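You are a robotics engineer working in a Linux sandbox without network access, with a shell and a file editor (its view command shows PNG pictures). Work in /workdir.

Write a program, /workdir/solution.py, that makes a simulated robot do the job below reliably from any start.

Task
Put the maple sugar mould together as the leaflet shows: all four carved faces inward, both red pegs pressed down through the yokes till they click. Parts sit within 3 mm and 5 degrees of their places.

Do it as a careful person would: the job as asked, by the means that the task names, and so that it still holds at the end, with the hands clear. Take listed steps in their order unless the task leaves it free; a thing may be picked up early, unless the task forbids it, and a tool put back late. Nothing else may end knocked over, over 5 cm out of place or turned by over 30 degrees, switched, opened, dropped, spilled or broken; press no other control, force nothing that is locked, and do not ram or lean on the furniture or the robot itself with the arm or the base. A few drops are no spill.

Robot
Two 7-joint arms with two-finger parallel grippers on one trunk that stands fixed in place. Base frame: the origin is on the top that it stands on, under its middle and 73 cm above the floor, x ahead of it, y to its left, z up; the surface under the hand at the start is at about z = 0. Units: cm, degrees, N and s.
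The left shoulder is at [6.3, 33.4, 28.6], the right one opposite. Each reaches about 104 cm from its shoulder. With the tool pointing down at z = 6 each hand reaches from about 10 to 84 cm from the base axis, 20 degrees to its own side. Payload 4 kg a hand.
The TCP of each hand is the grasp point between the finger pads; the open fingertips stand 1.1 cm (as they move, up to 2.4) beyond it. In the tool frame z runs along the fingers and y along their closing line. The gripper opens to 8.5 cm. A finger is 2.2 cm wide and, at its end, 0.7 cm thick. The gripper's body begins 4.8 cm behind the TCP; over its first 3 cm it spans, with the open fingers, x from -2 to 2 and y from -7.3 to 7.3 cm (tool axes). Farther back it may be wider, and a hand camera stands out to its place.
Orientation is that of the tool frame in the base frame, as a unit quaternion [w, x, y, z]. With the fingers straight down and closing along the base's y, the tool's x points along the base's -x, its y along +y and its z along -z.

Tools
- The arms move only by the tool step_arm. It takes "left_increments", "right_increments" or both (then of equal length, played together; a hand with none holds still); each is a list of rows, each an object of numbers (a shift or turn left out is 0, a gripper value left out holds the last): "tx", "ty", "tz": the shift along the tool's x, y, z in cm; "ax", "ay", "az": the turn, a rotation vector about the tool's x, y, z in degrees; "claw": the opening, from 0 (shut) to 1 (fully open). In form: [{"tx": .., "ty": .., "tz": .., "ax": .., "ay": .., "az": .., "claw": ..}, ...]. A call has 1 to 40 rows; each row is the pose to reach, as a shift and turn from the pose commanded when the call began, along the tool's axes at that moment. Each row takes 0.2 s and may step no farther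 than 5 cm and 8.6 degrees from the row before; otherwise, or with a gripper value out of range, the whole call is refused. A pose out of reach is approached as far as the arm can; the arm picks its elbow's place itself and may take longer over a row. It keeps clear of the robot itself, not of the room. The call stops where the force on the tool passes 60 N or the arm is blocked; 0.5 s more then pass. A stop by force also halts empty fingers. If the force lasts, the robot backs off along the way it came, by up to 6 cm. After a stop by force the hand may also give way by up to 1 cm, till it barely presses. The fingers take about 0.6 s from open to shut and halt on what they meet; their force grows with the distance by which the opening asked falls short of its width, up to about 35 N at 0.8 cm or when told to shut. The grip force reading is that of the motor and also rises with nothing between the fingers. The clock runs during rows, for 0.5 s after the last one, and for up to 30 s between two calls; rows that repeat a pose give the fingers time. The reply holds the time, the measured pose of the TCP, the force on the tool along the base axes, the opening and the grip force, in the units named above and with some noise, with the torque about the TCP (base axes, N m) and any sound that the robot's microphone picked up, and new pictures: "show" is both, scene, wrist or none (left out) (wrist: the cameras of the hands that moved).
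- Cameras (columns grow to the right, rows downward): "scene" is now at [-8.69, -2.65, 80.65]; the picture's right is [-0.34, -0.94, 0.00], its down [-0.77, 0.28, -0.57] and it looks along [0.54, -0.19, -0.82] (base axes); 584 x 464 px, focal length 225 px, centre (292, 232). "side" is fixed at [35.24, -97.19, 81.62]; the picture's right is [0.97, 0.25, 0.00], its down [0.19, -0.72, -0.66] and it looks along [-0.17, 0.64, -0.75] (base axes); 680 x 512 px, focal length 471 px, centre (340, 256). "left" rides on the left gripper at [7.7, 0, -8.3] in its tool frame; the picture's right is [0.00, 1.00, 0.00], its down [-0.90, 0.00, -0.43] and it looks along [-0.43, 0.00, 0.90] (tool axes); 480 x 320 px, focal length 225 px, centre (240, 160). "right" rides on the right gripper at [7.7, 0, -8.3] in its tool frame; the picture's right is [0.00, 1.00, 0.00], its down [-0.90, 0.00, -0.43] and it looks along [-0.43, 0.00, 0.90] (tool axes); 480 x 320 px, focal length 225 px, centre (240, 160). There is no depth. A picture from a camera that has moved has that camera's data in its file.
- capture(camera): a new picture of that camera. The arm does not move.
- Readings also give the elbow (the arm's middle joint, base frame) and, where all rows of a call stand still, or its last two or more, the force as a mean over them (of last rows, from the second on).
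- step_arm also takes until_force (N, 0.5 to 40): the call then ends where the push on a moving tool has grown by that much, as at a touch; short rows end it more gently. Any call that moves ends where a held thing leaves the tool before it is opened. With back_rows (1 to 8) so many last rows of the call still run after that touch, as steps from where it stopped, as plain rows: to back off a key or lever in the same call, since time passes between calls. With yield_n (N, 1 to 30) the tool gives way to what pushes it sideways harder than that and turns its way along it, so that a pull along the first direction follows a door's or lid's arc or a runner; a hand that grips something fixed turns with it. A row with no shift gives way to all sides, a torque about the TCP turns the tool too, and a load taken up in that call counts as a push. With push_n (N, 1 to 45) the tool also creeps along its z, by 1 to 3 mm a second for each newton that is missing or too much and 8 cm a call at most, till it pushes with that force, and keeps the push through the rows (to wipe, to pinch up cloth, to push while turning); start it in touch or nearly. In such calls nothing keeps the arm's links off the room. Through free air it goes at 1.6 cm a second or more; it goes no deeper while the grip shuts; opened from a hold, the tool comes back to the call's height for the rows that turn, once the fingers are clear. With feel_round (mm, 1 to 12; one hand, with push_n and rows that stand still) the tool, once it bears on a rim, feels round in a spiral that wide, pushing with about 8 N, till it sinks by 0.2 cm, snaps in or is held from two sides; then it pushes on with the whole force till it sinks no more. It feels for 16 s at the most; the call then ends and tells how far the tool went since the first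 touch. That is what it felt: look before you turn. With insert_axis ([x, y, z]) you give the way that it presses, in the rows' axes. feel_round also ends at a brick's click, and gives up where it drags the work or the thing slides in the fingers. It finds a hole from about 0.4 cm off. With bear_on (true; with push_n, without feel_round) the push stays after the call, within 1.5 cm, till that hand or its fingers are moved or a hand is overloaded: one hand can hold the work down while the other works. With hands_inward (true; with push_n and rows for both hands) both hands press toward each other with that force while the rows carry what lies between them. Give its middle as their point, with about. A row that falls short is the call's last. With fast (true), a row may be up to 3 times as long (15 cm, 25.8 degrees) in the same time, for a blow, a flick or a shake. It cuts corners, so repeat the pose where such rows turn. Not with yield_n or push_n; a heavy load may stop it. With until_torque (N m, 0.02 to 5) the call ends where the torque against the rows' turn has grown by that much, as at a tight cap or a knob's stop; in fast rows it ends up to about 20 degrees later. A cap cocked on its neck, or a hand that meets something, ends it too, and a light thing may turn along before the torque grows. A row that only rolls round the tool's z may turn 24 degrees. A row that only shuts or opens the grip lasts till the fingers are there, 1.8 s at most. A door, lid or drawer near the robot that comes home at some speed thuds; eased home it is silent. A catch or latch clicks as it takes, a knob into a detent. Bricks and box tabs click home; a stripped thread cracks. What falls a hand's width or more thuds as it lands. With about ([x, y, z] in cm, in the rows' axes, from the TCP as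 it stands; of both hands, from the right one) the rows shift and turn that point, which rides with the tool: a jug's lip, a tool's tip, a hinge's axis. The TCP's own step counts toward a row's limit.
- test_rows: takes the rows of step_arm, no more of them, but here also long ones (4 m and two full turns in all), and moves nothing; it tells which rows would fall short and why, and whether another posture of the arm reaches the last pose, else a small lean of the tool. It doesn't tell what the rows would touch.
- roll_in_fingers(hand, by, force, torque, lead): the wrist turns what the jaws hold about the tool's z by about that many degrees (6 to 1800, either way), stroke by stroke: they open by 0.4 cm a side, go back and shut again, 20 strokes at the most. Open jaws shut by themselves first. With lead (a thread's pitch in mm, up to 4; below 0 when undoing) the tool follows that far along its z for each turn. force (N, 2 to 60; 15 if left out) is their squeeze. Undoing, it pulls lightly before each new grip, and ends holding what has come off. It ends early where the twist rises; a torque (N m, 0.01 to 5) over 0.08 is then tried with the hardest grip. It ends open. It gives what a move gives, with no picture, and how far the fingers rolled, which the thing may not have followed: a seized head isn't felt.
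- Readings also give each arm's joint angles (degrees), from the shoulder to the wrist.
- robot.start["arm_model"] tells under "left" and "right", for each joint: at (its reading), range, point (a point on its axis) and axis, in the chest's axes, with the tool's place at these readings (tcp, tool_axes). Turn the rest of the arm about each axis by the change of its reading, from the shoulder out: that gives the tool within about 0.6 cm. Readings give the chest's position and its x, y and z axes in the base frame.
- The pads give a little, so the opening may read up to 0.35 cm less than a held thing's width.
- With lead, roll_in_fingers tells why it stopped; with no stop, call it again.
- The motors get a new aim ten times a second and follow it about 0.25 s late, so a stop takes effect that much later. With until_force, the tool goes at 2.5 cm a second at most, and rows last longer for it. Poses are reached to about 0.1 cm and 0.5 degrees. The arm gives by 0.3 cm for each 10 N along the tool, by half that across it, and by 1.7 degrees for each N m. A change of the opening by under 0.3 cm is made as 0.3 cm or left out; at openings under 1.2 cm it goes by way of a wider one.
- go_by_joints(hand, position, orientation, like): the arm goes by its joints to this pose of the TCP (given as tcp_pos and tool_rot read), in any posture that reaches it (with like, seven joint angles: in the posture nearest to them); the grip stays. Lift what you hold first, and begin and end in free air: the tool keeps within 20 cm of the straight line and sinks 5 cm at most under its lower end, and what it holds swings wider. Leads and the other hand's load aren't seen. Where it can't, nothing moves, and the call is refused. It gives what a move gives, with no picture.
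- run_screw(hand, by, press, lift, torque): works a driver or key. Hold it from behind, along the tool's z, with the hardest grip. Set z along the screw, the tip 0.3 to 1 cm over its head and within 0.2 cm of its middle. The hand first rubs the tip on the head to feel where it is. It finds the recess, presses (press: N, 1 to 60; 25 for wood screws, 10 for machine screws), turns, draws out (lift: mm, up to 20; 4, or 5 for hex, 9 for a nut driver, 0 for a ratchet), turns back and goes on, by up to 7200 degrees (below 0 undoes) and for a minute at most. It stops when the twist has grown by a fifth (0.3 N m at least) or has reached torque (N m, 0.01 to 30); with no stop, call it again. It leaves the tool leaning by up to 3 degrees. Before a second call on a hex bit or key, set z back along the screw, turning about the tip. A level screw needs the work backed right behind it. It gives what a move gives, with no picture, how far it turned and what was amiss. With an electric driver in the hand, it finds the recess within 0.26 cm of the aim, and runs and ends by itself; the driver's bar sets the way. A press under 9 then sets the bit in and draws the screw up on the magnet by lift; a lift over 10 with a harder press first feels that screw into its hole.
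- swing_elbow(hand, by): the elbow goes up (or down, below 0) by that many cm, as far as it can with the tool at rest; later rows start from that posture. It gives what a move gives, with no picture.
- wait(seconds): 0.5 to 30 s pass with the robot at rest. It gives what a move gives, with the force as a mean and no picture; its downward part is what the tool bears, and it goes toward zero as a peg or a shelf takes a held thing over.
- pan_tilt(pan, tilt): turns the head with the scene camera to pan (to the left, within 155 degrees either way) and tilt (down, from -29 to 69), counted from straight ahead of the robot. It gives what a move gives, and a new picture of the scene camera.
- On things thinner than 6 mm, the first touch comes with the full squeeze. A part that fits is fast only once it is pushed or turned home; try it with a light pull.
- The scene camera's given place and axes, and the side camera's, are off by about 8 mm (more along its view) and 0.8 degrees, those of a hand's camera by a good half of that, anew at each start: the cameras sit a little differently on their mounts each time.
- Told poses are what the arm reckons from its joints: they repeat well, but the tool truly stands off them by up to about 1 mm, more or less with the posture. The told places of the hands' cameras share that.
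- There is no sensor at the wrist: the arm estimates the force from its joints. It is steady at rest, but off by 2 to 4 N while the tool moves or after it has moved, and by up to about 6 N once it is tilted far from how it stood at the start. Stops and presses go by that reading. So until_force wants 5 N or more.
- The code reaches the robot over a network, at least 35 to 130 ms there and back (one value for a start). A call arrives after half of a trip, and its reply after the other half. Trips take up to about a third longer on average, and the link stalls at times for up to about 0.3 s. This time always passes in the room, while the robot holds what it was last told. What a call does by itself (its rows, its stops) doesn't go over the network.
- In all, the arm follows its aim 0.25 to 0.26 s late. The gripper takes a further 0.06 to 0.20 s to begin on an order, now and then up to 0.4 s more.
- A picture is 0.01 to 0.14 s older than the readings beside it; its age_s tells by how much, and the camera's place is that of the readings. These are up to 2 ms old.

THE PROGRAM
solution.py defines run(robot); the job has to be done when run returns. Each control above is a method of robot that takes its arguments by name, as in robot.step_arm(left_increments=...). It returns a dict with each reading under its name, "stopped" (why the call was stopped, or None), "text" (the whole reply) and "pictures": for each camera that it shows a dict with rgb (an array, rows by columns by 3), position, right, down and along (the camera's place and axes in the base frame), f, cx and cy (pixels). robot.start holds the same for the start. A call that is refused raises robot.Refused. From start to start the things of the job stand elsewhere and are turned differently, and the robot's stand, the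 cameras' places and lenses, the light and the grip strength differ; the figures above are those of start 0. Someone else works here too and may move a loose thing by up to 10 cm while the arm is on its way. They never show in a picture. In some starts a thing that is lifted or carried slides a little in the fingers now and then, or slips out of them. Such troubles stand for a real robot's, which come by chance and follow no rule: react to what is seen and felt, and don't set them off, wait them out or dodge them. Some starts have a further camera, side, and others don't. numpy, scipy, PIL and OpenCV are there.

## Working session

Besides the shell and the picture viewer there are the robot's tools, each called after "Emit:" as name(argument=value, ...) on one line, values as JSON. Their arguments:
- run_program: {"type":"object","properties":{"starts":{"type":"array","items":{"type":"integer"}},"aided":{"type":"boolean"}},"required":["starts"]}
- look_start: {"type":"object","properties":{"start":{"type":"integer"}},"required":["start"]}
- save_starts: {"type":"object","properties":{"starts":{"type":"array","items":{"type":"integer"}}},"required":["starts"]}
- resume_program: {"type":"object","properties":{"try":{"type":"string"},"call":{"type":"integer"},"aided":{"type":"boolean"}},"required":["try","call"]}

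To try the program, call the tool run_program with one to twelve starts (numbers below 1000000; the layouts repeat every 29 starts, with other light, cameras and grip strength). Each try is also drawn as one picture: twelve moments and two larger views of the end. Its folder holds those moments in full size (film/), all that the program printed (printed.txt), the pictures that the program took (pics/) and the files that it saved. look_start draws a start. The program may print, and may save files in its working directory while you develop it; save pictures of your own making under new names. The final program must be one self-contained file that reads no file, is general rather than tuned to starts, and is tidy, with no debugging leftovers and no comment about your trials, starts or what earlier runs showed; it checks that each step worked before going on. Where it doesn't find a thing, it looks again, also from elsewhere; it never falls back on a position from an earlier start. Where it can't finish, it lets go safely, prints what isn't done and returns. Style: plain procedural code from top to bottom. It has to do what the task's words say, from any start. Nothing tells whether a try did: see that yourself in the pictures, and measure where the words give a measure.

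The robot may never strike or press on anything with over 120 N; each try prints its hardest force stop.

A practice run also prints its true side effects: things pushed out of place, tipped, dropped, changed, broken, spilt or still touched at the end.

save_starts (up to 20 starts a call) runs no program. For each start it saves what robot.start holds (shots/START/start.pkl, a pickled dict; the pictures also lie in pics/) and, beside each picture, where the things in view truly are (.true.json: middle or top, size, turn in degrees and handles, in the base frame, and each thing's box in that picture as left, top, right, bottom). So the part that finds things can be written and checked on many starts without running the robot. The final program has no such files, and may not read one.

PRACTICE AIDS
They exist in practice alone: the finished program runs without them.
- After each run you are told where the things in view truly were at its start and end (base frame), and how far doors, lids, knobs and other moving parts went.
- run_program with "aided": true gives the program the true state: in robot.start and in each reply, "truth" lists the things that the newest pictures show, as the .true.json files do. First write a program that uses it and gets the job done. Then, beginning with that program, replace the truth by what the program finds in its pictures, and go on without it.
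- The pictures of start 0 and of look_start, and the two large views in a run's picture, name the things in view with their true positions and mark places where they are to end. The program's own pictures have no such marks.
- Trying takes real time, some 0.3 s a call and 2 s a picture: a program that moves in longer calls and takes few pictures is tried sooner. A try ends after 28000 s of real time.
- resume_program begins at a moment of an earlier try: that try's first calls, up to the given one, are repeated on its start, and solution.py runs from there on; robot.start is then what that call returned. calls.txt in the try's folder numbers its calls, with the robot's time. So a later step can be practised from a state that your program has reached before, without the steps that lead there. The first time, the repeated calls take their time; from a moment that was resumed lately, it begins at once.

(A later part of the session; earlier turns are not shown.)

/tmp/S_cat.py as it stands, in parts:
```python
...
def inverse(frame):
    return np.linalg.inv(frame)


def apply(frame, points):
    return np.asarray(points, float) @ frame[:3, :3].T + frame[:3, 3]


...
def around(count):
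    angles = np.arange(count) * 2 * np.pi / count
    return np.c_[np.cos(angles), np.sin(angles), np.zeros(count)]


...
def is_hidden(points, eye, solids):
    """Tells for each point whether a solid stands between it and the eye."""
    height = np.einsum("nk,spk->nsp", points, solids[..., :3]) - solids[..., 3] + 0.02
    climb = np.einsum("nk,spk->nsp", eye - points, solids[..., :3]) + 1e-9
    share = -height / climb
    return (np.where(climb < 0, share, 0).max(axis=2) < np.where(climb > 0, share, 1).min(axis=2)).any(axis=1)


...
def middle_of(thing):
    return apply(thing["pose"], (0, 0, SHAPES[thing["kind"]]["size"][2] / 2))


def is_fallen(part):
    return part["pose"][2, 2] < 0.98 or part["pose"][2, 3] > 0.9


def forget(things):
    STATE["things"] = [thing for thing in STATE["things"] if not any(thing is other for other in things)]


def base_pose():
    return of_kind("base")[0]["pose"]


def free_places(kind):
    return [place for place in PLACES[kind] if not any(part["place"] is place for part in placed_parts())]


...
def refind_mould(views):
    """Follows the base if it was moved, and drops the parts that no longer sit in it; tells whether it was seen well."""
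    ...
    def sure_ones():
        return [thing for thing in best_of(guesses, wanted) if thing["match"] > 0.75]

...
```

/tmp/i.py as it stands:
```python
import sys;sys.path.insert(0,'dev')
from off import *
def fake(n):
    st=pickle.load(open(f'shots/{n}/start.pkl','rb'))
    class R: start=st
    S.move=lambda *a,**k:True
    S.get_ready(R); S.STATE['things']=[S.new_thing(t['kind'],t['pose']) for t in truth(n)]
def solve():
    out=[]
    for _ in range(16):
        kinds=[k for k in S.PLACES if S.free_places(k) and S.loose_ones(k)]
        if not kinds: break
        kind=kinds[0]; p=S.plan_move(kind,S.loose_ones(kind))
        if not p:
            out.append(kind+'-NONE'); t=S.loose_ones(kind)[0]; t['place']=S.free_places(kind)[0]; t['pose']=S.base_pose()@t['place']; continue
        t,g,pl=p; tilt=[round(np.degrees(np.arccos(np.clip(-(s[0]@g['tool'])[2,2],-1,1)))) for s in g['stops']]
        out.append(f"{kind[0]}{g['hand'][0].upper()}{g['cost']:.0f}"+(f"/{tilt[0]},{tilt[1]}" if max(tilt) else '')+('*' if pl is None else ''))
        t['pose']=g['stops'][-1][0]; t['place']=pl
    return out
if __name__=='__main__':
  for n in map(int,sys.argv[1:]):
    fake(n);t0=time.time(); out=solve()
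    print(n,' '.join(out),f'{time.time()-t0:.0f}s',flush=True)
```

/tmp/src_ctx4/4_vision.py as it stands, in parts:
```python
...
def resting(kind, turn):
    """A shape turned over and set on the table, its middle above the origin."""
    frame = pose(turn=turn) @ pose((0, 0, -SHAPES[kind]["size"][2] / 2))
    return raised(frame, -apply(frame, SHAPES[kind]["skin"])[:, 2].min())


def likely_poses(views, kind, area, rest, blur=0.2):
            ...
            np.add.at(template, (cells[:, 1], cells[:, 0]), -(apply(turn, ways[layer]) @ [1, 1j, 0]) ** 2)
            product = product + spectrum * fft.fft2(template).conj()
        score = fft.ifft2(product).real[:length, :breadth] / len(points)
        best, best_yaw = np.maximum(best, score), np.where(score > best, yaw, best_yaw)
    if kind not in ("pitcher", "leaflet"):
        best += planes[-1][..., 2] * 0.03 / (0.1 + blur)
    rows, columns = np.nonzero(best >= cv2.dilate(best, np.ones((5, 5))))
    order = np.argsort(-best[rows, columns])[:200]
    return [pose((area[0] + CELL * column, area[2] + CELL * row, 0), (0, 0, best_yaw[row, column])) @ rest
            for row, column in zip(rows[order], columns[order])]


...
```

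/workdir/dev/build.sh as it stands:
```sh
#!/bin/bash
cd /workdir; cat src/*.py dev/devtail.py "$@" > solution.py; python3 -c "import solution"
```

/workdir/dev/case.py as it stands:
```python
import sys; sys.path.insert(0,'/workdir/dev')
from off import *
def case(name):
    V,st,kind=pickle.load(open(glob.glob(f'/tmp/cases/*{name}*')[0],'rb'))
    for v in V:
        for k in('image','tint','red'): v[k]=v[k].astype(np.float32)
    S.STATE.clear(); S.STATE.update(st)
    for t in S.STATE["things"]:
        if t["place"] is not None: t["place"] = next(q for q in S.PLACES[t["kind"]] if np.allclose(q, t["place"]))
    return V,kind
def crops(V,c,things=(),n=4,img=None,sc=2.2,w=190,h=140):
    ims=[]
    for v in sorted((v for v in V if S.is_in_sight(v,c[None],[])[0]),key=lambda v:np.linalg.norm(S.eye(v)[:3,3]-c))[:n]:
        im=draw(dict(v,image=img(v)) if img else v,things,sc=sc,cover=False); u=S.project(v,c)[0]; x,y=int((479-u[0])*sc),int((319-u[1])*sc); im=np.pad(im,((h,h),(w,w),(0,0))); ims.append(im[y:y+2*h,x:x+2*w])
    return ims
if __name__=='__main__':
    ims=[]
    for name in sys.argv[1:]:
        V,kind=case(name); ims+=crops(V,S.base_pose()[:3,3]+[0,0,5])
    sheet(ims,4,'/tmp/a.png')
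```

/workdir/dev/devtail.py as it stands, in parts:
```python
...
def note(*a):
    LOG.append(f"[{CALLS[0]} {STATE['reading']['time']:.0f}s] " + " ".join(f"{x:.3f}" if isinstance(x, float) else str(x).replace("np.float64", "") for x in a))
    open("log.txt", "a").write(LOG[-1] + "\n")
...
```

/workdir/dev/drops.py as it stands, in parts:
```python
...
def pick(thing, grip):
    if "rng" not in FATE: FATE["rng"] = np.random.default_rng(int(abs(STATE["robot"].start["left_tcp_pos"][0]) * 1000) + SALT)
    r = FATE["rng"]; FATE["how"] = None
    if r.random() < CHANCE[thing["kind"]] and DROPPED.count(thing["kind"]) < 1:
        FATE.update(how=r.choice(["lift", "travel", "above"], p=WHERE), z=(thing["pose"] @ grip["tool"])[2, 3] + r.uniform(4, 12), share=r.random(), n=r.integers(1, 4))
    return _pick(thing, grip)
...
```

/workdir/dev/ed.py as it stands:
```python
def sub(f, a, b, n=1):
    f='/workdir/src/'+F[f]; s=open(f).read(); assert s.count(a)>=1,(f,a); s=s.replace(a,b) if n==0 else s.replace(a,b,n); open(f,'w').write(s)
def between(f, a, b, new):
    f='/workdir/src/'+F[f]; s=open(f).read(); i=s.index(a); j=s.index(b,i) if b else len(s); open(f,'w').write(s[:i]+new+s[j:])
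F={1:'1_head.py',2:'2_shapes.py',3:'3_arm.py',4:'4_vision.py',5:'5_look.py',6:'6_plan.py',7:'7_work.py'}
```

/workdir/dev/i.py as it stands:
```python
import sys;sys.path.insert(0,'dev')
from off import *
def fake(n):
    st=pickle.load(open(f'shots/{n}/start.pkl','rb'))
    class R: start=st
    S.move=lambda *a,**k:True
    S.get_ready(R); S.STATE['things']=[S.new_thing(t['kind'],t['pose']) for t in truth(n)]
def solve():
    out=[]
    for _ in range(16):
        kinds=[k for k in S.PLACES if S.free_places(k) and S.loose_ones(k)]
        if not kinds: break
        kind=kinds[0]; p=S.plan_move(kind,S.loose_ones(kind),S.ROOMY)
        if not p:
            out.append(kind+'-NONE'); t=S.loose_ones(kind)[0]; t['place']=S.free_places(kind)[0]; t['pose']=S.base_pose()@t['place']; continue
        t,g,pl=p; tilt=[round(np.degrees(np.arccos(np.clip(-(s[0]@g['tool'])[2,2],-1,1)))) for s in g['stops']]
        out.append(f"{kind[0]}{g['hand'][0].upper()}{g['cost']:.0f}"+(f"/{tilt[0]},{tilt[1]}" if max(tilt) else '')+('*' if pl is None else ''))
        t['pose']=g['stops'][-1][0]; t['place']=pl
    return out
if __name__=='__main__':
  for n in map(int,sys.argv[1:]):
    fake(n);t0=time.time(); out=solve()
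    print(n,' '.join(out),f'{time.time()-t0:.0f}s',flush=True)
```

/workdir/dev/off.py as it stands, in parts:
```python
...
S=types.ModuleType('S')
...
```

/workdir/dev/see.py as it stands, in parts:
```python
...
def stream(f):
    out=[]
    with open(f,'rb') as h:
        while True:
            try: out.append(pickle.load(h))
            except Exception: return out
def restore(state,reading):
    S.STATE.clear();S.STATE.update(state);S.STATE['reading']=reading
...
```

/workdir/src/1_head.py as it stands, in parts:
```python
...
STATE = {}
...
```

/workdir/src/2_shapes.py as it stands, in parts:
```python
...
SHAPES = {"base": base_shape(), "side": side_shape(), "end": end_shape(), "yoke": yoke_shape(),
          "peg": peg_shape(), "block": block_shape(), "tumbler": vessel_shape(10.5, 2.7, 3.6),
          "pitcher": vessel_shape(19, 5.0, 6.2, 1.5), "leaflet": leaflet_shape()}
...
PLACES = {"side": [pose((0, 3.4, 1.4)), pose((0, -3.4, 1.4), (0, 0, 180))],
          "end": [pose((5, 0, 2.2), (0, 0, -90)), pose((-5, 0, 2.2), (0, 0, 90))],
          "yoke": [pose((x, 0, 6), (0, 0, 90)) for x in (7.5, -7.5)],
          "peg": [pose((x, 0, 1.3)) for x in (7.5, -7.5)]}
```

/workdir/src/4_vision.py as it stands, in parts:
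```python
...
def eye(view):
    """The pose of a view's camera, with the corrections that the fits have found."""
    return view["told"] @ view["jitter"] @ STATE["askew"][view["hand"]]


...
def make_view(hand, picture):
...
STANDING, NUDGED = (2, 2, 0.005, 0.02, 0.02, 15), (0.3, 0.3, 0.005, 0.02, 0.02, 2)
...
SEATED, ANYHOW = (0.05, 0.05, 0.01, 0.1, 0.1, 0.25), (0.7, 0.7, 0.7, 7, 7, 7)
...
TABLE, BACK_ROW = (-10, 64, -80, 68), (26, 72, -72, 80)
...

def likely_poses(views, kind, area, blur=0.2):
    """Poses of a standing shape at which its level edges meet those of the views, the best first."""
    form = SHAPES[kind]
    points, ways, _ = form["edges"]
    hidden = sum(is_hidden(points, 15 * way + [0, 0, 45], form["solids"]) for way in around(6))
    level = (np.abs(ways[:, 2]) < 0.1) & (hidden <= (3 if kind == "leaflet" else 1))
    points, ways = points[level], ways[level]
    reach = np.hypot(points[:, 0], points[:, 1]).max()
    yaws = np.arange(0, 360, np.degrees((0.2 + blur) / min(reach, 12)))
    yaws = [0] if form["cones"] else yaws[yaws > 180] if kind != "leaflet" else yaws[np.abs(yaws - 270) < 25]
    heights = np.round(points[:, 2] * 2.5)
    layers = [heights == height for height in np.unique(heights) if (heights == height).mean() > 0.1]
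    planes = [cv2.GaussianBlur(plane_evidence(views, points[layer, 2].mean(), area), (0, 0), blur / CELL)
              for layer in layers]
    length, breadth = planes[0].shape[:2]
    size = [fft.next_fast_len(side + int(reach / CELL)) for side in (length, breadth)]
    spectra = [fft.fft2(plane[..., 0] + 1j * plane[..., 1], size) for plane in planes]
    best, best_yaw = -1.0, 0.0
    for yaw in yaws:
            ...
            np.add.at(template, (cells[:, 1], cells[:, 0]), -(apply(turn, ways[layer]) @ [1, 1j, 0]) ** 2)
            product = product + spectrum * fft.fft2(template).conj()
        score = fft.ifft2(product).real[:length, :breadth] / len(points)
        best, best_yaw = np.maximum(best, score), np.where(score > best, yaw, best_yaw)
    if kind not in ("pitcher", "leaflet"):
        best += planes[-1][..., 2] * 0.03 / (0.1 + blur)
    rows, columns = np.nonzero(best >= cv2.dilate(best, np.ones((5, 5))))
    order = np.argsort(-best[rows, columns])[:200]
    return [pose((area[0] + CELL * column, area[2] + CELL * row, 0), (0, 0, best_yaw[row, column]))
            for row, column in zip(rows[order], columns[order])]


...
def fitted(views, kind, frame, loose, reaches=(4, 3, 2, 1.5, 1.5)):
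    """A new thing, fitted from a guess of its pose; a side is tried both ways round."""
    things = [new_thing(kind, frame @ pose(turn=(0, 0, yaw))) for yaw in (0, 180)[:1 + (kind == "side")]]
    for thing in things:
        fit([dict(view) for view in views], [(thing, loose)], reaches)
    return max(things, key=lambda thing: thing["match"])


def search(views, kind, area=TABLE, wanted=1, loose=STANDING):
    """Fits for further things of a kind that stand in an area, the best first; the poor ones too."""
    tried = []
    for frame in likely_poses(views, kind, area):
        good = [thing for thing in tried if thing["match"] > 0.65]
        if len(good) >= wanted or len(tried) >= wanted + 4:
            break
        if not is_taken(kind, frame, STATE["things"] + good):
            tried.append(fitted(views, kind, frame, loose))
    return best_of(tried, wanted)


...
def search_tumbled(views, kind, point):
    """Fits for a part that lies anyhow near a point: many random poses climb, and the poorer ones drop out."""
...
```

View /tmp/a.png

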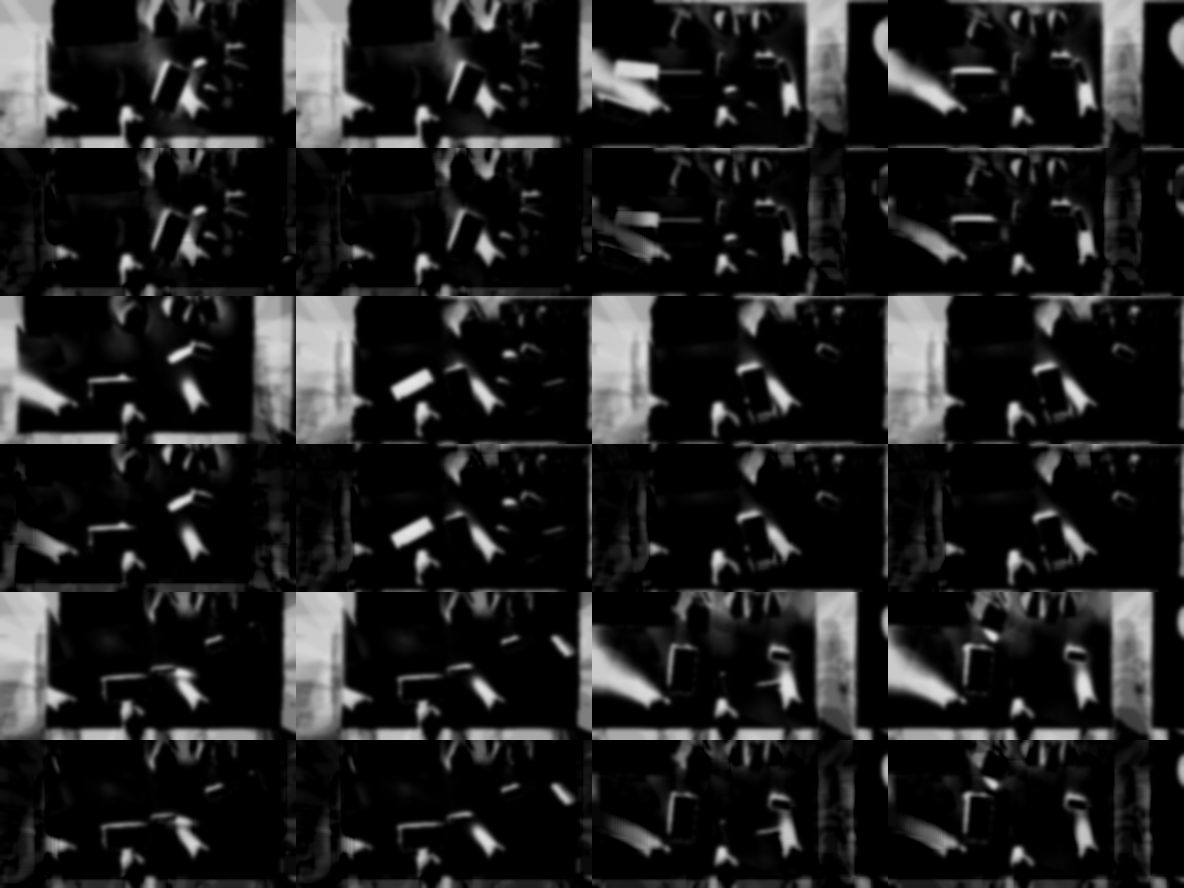

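```bash
cd /workdir && cp /tmp/src_ctx7/4_vision.py src/4_vision.py && cd dev && python3 - <<'E'
from ed import *
sub(4,'''def likely_poses(views, kind, area, blur=0.2):
    """Poses of a standing shape at which its level edges meet those of the views, the best first."""
    form = SHAPES[kind]
    points, ways, _ = form["edges"]
    hidden = sum(is_hidden(points, 15 * way + [0, 0, 45], form["solids"]) for way in around(6))
''','''def likely_poses(views, kind, area, blur=0.2, tipped=None):
    """Poses of an upright or tipped shape on the table at which its level edges meet those of the views, best first."""
    form, rest = SHAPES[kind], resting(kind, tipped) if tipped else np.eye(4)
    points, ways, _ = form["edges"]
    hidden = sum(is_hidden(points, above, form["solids"]) for above in apply(inverse(rest), 15 * around(6) + [0, 0, 45]))
    points, ways = apply(rest, points), ways @ rest[:3, :3].T
''')
sub(4,'''    yaws = [0] if form["cones"] else yaws[yaws > 180] if kind != "leaflet" else yaws[np.abs(yaws - 270) < 25]
''','''    if not tipped:
        yaws = [0] if form["cones"] else yaws[np.abs(yaws - 270) < (25 if kind == "leaflet" else 90.1)]
''')
sub(4,'''(0, 0, best_yaw[row, column]))
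''','''(0, 0, best_yaw[row, column])) @ rest
''')
sub(4,'''def search(views, kind, area=TABLE, wanted=1, loose=STANDING):
    """Fits for further things of a kind that stand in an area, the best first; the poor ones too."""
    tried = []
    for frame in likely_poses(views, kind, area):''','''def search(views, kind, area=TABLE, wanted=1, loose=STANDING, tipped=None):
    """Fits for further things of a kind that rest on an area of the table, the best first; the poor ones too."""
    tried = []
    for frame in likely_poses(views, kind, area, tipped=tipped):''')
E
cd ..; sed -i 's/(25 if kind == "leaflet" else 90.1)\]/(25 if kind == "leaflet" else 90)]/' src/4_vision.py
cat > /workdir/dev/odd.py <<'E'
# odd.py : table-wide search for tipped parts on the first look after each drop
import sys,re; sys.path.insert(0,'/workdir/dev')
from see import *
for run in sys.argv[1:]:
    L=open(run+'/log.txt').read().split('\n'); P=stream(run+'/pics.pkl'); ST=stream(run+'/states.pkl'); last=-9
    for i,l in enumerate(L):
        if 'left the tool' not in l: continue
        n=int(l[1:].split()[0]); fs=[x for x in L[i:] if ' found ' in x]
        if not fs or n-last<9: continue
        last=n
        m=int(fs[0][1:].split()[0]); held=[t for t in ST[n-2]['things'] if t['hand']]
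        if not held or held[0]['kind']=='peg': continue
        kind=held[0]['kind']; V=[]
        for p in P:
            if n<p[0]<=m: restore(p[4],p[3]); V.append(S.make_view(p[1],p[2]))
        later=ST[min(m+20,len(ST)-1)]; tr=[S.middle_of(t).round().tolist() for t in later['things'] if t['kind']==kind and t['place'] is None and S.is_fallen(t)]
        restore(ST[m-1],p[3]); S.refind_mould(V); t0=time.time()
        F=[t for turn in ((90,0,0),(0,90,0),(180,0,0)) for t in S.search(V,kind,tipped=turn)]
        print(run[5:],n,kind,[(round(float(t['match']),2),S.middle_of(t).round().tolist()) for t in F],'later',tr,f'{time.time()-t0:.0f}s',flush=True)
E
export OMP_NUM_THREADS=1; python3 dev/odd.py runs/017_start3 runs/017_start6 runs/017_start8 runs/017_start9 runs/017_start11 > /tmp/o0.txt 2>&1 & python3 dev/odd.py runs/017_start21 runs/017_start23 runs/017_start26 runs/017_start28 runs/017_start19 > /tmp/o1.txt 2>&1; wait; cat /tmp/o0.txt /tmp/o1.txt | sed 's/\.0,/,/g; s/\.0\]/]/g'
```

```text
017_start3 113 side [(0.28, [-8, 18, 1]), (0.18, [-1, 46, 10]), (0.36, [30, 46, 3])] later [[18, -21, 5]] 8s
017_start3 216 end [(0.83, [53, -28, 1]), (0.18, [4, 8, 3]), (0.35, [42, 7, 4])] later [] 4s
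017_start6 82 side [(0.96, [29, 45, 1]), (0.22, [25, 36, 10]), (0.34, [59, -12, 3])] later [[29, 45, 1]] 6s
017_start6 321 end [(0.24, [15, -31, 1]), (0.28, [28, 24, 3]), (0.24, [29, 25, 4])] later [[22, 18, 9]] 4s
017_start8 296 yoke [(0.93, [34, -22, 1]), (0.25, [52, -33, 6]), (0.37, [34, -22, 1])] later [[34, -22, 1]] 5s
017_start9 97 side [(0.93, [19, 10, 1]), (0.11, [47, -31, 10]), (0.33, [59, -58, 3])] later [[19, 10, 1]] 6s
017_start9 417 yoke [(0.2, [6, 6, 1]), (0.14, [6, -2, 6]), (0.17, [62, -46, 1])] later [[9, -17, 8]] 5s
017_start11 164 end [(0.3, [11, 40, 1]), (0.91, [23, -24, 3]), (0.29, [46, 4, 4])] later [[38, -41, 0]] 3s
017_start11 418 yoke [(0.41, [37, -65, 1]), (0.3, [58, -52, 6]), (0.68, [36, -65, 1])] later [] 4s
017_start21 181 end [(0.35, [6, 3, 1]), (0.3, [18, -20, 3]), (0.36, [47, 53, 4])] later [] 4s
017_start21 345 yoke [(0.14, [6, 4, 1]), (0.89, [41, 15, 6]), (0.27, [5, 4, 1])] later [[41, 15, 6]] 6s
017_start23 108 side [(0.29, [16, -27, 1]), (0.15, [49, -9, 10]), (0.43, [63, -29, 3])] later [[23, 15, 5]] 9s
017_start23 210 end [(0.95, [22, -13, 1]), (0.41, [55, -70, 3]), (0.31, [61, -23, 4])] later [[22, -13, 1]] 4s
017_start26 81 side [(0.96, [21, 50, 1]), (0.22, [49, -8, 10]), (0.43, [63, -4, 3])] later [[21, 50, 1]] 9s
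017_start28 75 side [(0.33, [12, 40, 1]), (0.15, [46, -5, 10]), (0.39, [58, -27, 3])] later [] 9s
017_start28 266 yoke [(0.17, [5, 4, 1]), (0.24, [6, 1, 6]), (0.23, [62, -39, 1])] later [[22, 12, 8]] 3s
017_start19 170 end [(0.85, [30, 11, 1]), (0.28, [56, -70, 3]), (0.23, [62, -22, 4])] later [[30, 11, 1]] 2s
017_start19 336 end [(0.32, [11, 40, 1]), (0.45, [33, -6, 3]), (0.43, [31, -6, 4])] later [] 3s
```

```bash
cd /workdir/dev && python3 - <<'E'
from ed import *
between(5,'    if len(sure_ones()) < wanted and STATE["spots"] and kind in PLACES:','    note("found", kind','''    if len(sure_ones()) < wanted and STATE["spots"] and kind in PLACES:
        guesses += [fitted(views, kind, base_pose() @ place, ANYHOW) for place in free_places(kind)]
        for tipped in ((90, 0, 0), (0, 90, 0), (180, 0, 0)):
            guesses += search(views, kind, wanted=wanted, loose=ANYHOW, tipped=tipped)
        for point in STATE["spots"][-2:][::-1] + [base_pose()[:3, 3]]:
            known = sure_ones()
            if len(known) < wanted:
                STATE["things"] += known
                guesses += search_tumbled(views, kind, point)
                forget(known)
''')
E
cd ..; cat dev/evalt.py; cat dev/mkcases.py | head -30; cat dev/stats.py
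```

```text
# evalt.py part of : tumbled search over the saved cases (variant code in /tmp/var.py)
import sys; sys.path.insert(0,'/workdir/dev')
from case import *
if os.environ.get('VAR'): exec(open(os.environ['VAR']).read(),S.__dict__)
T=pickle.load(open('/tmp/cases/truth.p','rb')); part,of=int(sys.argv[1]),int(sys.argv[2])
for name in list(T)[part::of][:int(os.environ.get('N',99))]:
    V,kind=case('t'+name+'_'); S.forget([t for t in S.loose_ones(kind) if S.is_fallen(t)])
    ref=S.new_thing(kind,T[name]); mid=S.middle_of(ref); pm=S.pose_merits; log=[]
    def spy(views,maps,k,turns,middles,sup,last=[None]):
        r=pm(views,maps,k,turns,middles,sup)
        if last[0] is not maps:
            last[0]=maps; log.append(f"{pm(views,maps,k,T[name][None,:3,:3],mid[None],sup)[0]:.2f}/{r.max():.2f}")
        return r
    S.pose_merits=spy; t0=time.time(); pt=S.STATE['spots'][-1]; R=S.search_tumbled(V,kind,pt); S.pose_merits=pm
    b=max(R,key=lambda t:t['match']) if R else dict(ref,match=0,pose=np.eye(4))
    ok=np.linalg.norm(S.middle_of(b)-mid)<1.5 and b["match"]>.7
    print(name.ljust(8),kind,'OK  ' if ok else 'MISS',' '.join(log),[round(float(t['match']),2) for t in R],f'{time.time()-t0:.0f}s d{np.linalg.norm((mid-pt)[:2]):.0f}',flush=True)
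# mkcases.py : saves views and beliefs of look-rounds after drops to /tmp/cases
import sys; sys.path.insert(0,'/workdir/dev')
from tum import *
import re,os
os.makedirs('/tmp/cases',exist_ok=True)
for run in sys.argv[1:]:
    L=open(run+'/log.txt').read().split('\n'); k=0
    for i,l in enumerate(L):
        if 'left the tool' in l:
            kind=[m for m in L[:i] if '] plan ' in m][-1].split()[3]
            if kind=='peg': continue
            rest=[m for m in L[i:] if f'] found {kind} ' in m][:2]
            if len(rest)<2: continue
            end=int(rest[1].split()[0][1:]); name=f'/tmp/cases/{os.path.basename(run)}_{end}_{kind}.pkl'
            if os.path.exists(name): continue
            V=look_round_views(run,end)
            for t in S.STATE["things"]:
                if t["place"] is not None: t["place"] = next(q for q in S.PLACES[t["kind"]] if np.allclose(q, t["place"]))
            for v in V: v['image']=v['image'].astype(np.float16); v['tint']=v['tint'].astype(np.float16); v['red']=v['red'].astype(np.float16)
            pickle.dump((V,dict(S.STATE),kind),open(name,'wb'))
            print(name[11:],len(V),[(round(t['match'],2),S.twist(t['pose']).round(1).tolist()) for t in S.of_kind(kind) if t['place'] is None],len(S.of_kind(kind)),flush=True)
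import sys,re,glob
for d in sys.argv[1:]:
    L=open(d+'/log.txt').read().split('\n'); out=[]; pick=None; tp=0; kind=''
    for l in L:
        m=re.match(r'\[(\d+) (\d+)s\] (.*)',l)
        if not m: continue
        n,t,s=int(m[1]),int(m[2]),m[3]
        if s.startswith('plan'): kind=s.split()[1]; out.append(kind[0]+('*' if 'stage' in s else ''))
        if s.startswith('picked'): pick,tp=n,t
        if 'left the tool' in s: out.append(f'<OUT+{n-pick}c/{t-tp}s>')
        if s.startswith('SLID'): out.append('~')
        if s.startswith('down') and not s.startswith('down 0'): out.append('.')
        if s.startswith('FAILED'): out.append('F')
        if s.startswith('NO PLAN'): out.append('NP')
        if s.startswith('DOUBT'): out.append('?'+s.split()[1])
        if s.startswith('pressed'): out.append('P' if 'True' in s else 'p!')
        if s.startswith('REFUSED'): out.append('R')
        if s.startswith('watch 0'): out.append('w0')
    print(d[5:],' '.join(out).replace(' .','.')[:230])
```

```bash
cd /workdir && export OMP_NUM_THREADS=1; (timeout 550 python3 dev/i.py $(seq 0 14) > /tmp/i0.txt 2>&1 & timeout 550 python3 dev/i.py $(seq 15 28) > /tmp/i1.txt 2>&1; wait); cat /tmp/i0.txt /tmp/i1.txt | grep -cv -E "NONE|\*"; cat /tmp/i0.txt /tmp/i1.txt | grep -E "NONE|\*|Error"; sed -i 's/^SALT, CHANCE, WHERE = .*/SALT, CHANCE, WHERE = 2, dict(side=0.25, end=0.35, yoke=0.35, peg=0.45), [0.2, 0.45, 0.35]/; s/share=r.random(),/share=r.random() ** 0.6,/' dev/drops.py; dev/build.sh dev/drops.py
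```

```text
15
6 sL71/15,15 sL42/15,15* sR0 eR0 eR41/15,15 yL21 yR23 pR1 pR7 54s
16 sR132/45,45 sL70/15,15* sR55/15,15 eL68/15,15 eR83/30,30 yR21 yL49 pR1 pR44 63s
```

```bash
cd /workdir && cat /tmp/i0.txt /tmp/i1.txt | awk '{printf "%s:%s ", $1, $NF}'; echo; export OMP_NUM_THREADS=1; python3 - <<'E' | cut -c1-140 | tail -22
import sys; sys.path.insert(0,'/workdir/dev')
from i import *
import cProfile,pstats
fake(3)
cProfile.run('print(solve())','/tmp/prof'); pstats.Stats('/tmp/prof').sort_stats('cumtime').print_stats(12)
E
```

```text
0:55s 1:50s 2:51s 3:54s 4:54s 5:53s 6:54s 7:62s 8:72s 15:64s 16:63s 17:64s 18:64s 19:67s 20:44s 21:76s 22:61s 
Mon Dec 28 20:03:10 2026    /tmp/prof

         13689951 function calls (13689943 primitive calls) in 52.469 seconds

   Ordered by: cumulative time
   List reduced from 169 to 12 due to restriction <12>

   ncalls  tottime  percall  cumtime  percall filename:lineno(function)
        1    0.000    0.000   52.469   52.469 {built-in method builtins.exec}
        1    0.000    0.000   52.469   52.469 <string>:1(<module>)
        1    0.001    0.001   52.469   52.469 /workdir/dev/i.py:8(solve)
        8    0.001    0.000   52.467    6.558 /tmp/S_cat.py:1647(plan_move)
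       32    0.196    0.006   51.874    1.621 /tmp/S_cat.py:1563(reachable)
     8339    0.290    0.000   48.854    0.006 /tmp/S_cat.py:1540(access)
       12    0.001    0.000   46.437    3.870 /tmp/S_cat.py:1588(takes_at)
    30940   24.205    0.001   24.339    0.001 /tmp/S_cat.py:404(distance_to)
     7595    3.546    0.000   18.139    0.002 /tmp/S_cat.py:274(follow)
    25004    0.431    0.000   16.795    0.001 /tmp/S_cat.py:415(tool_clearance)
     5936    0.748    0.000   11.079    0.002 /tmp/S_cat.py:432(arm_clearance)
    42252    5.652    0.000    7.407    0.000 /tmp/S_cat.py:256(forward)
```

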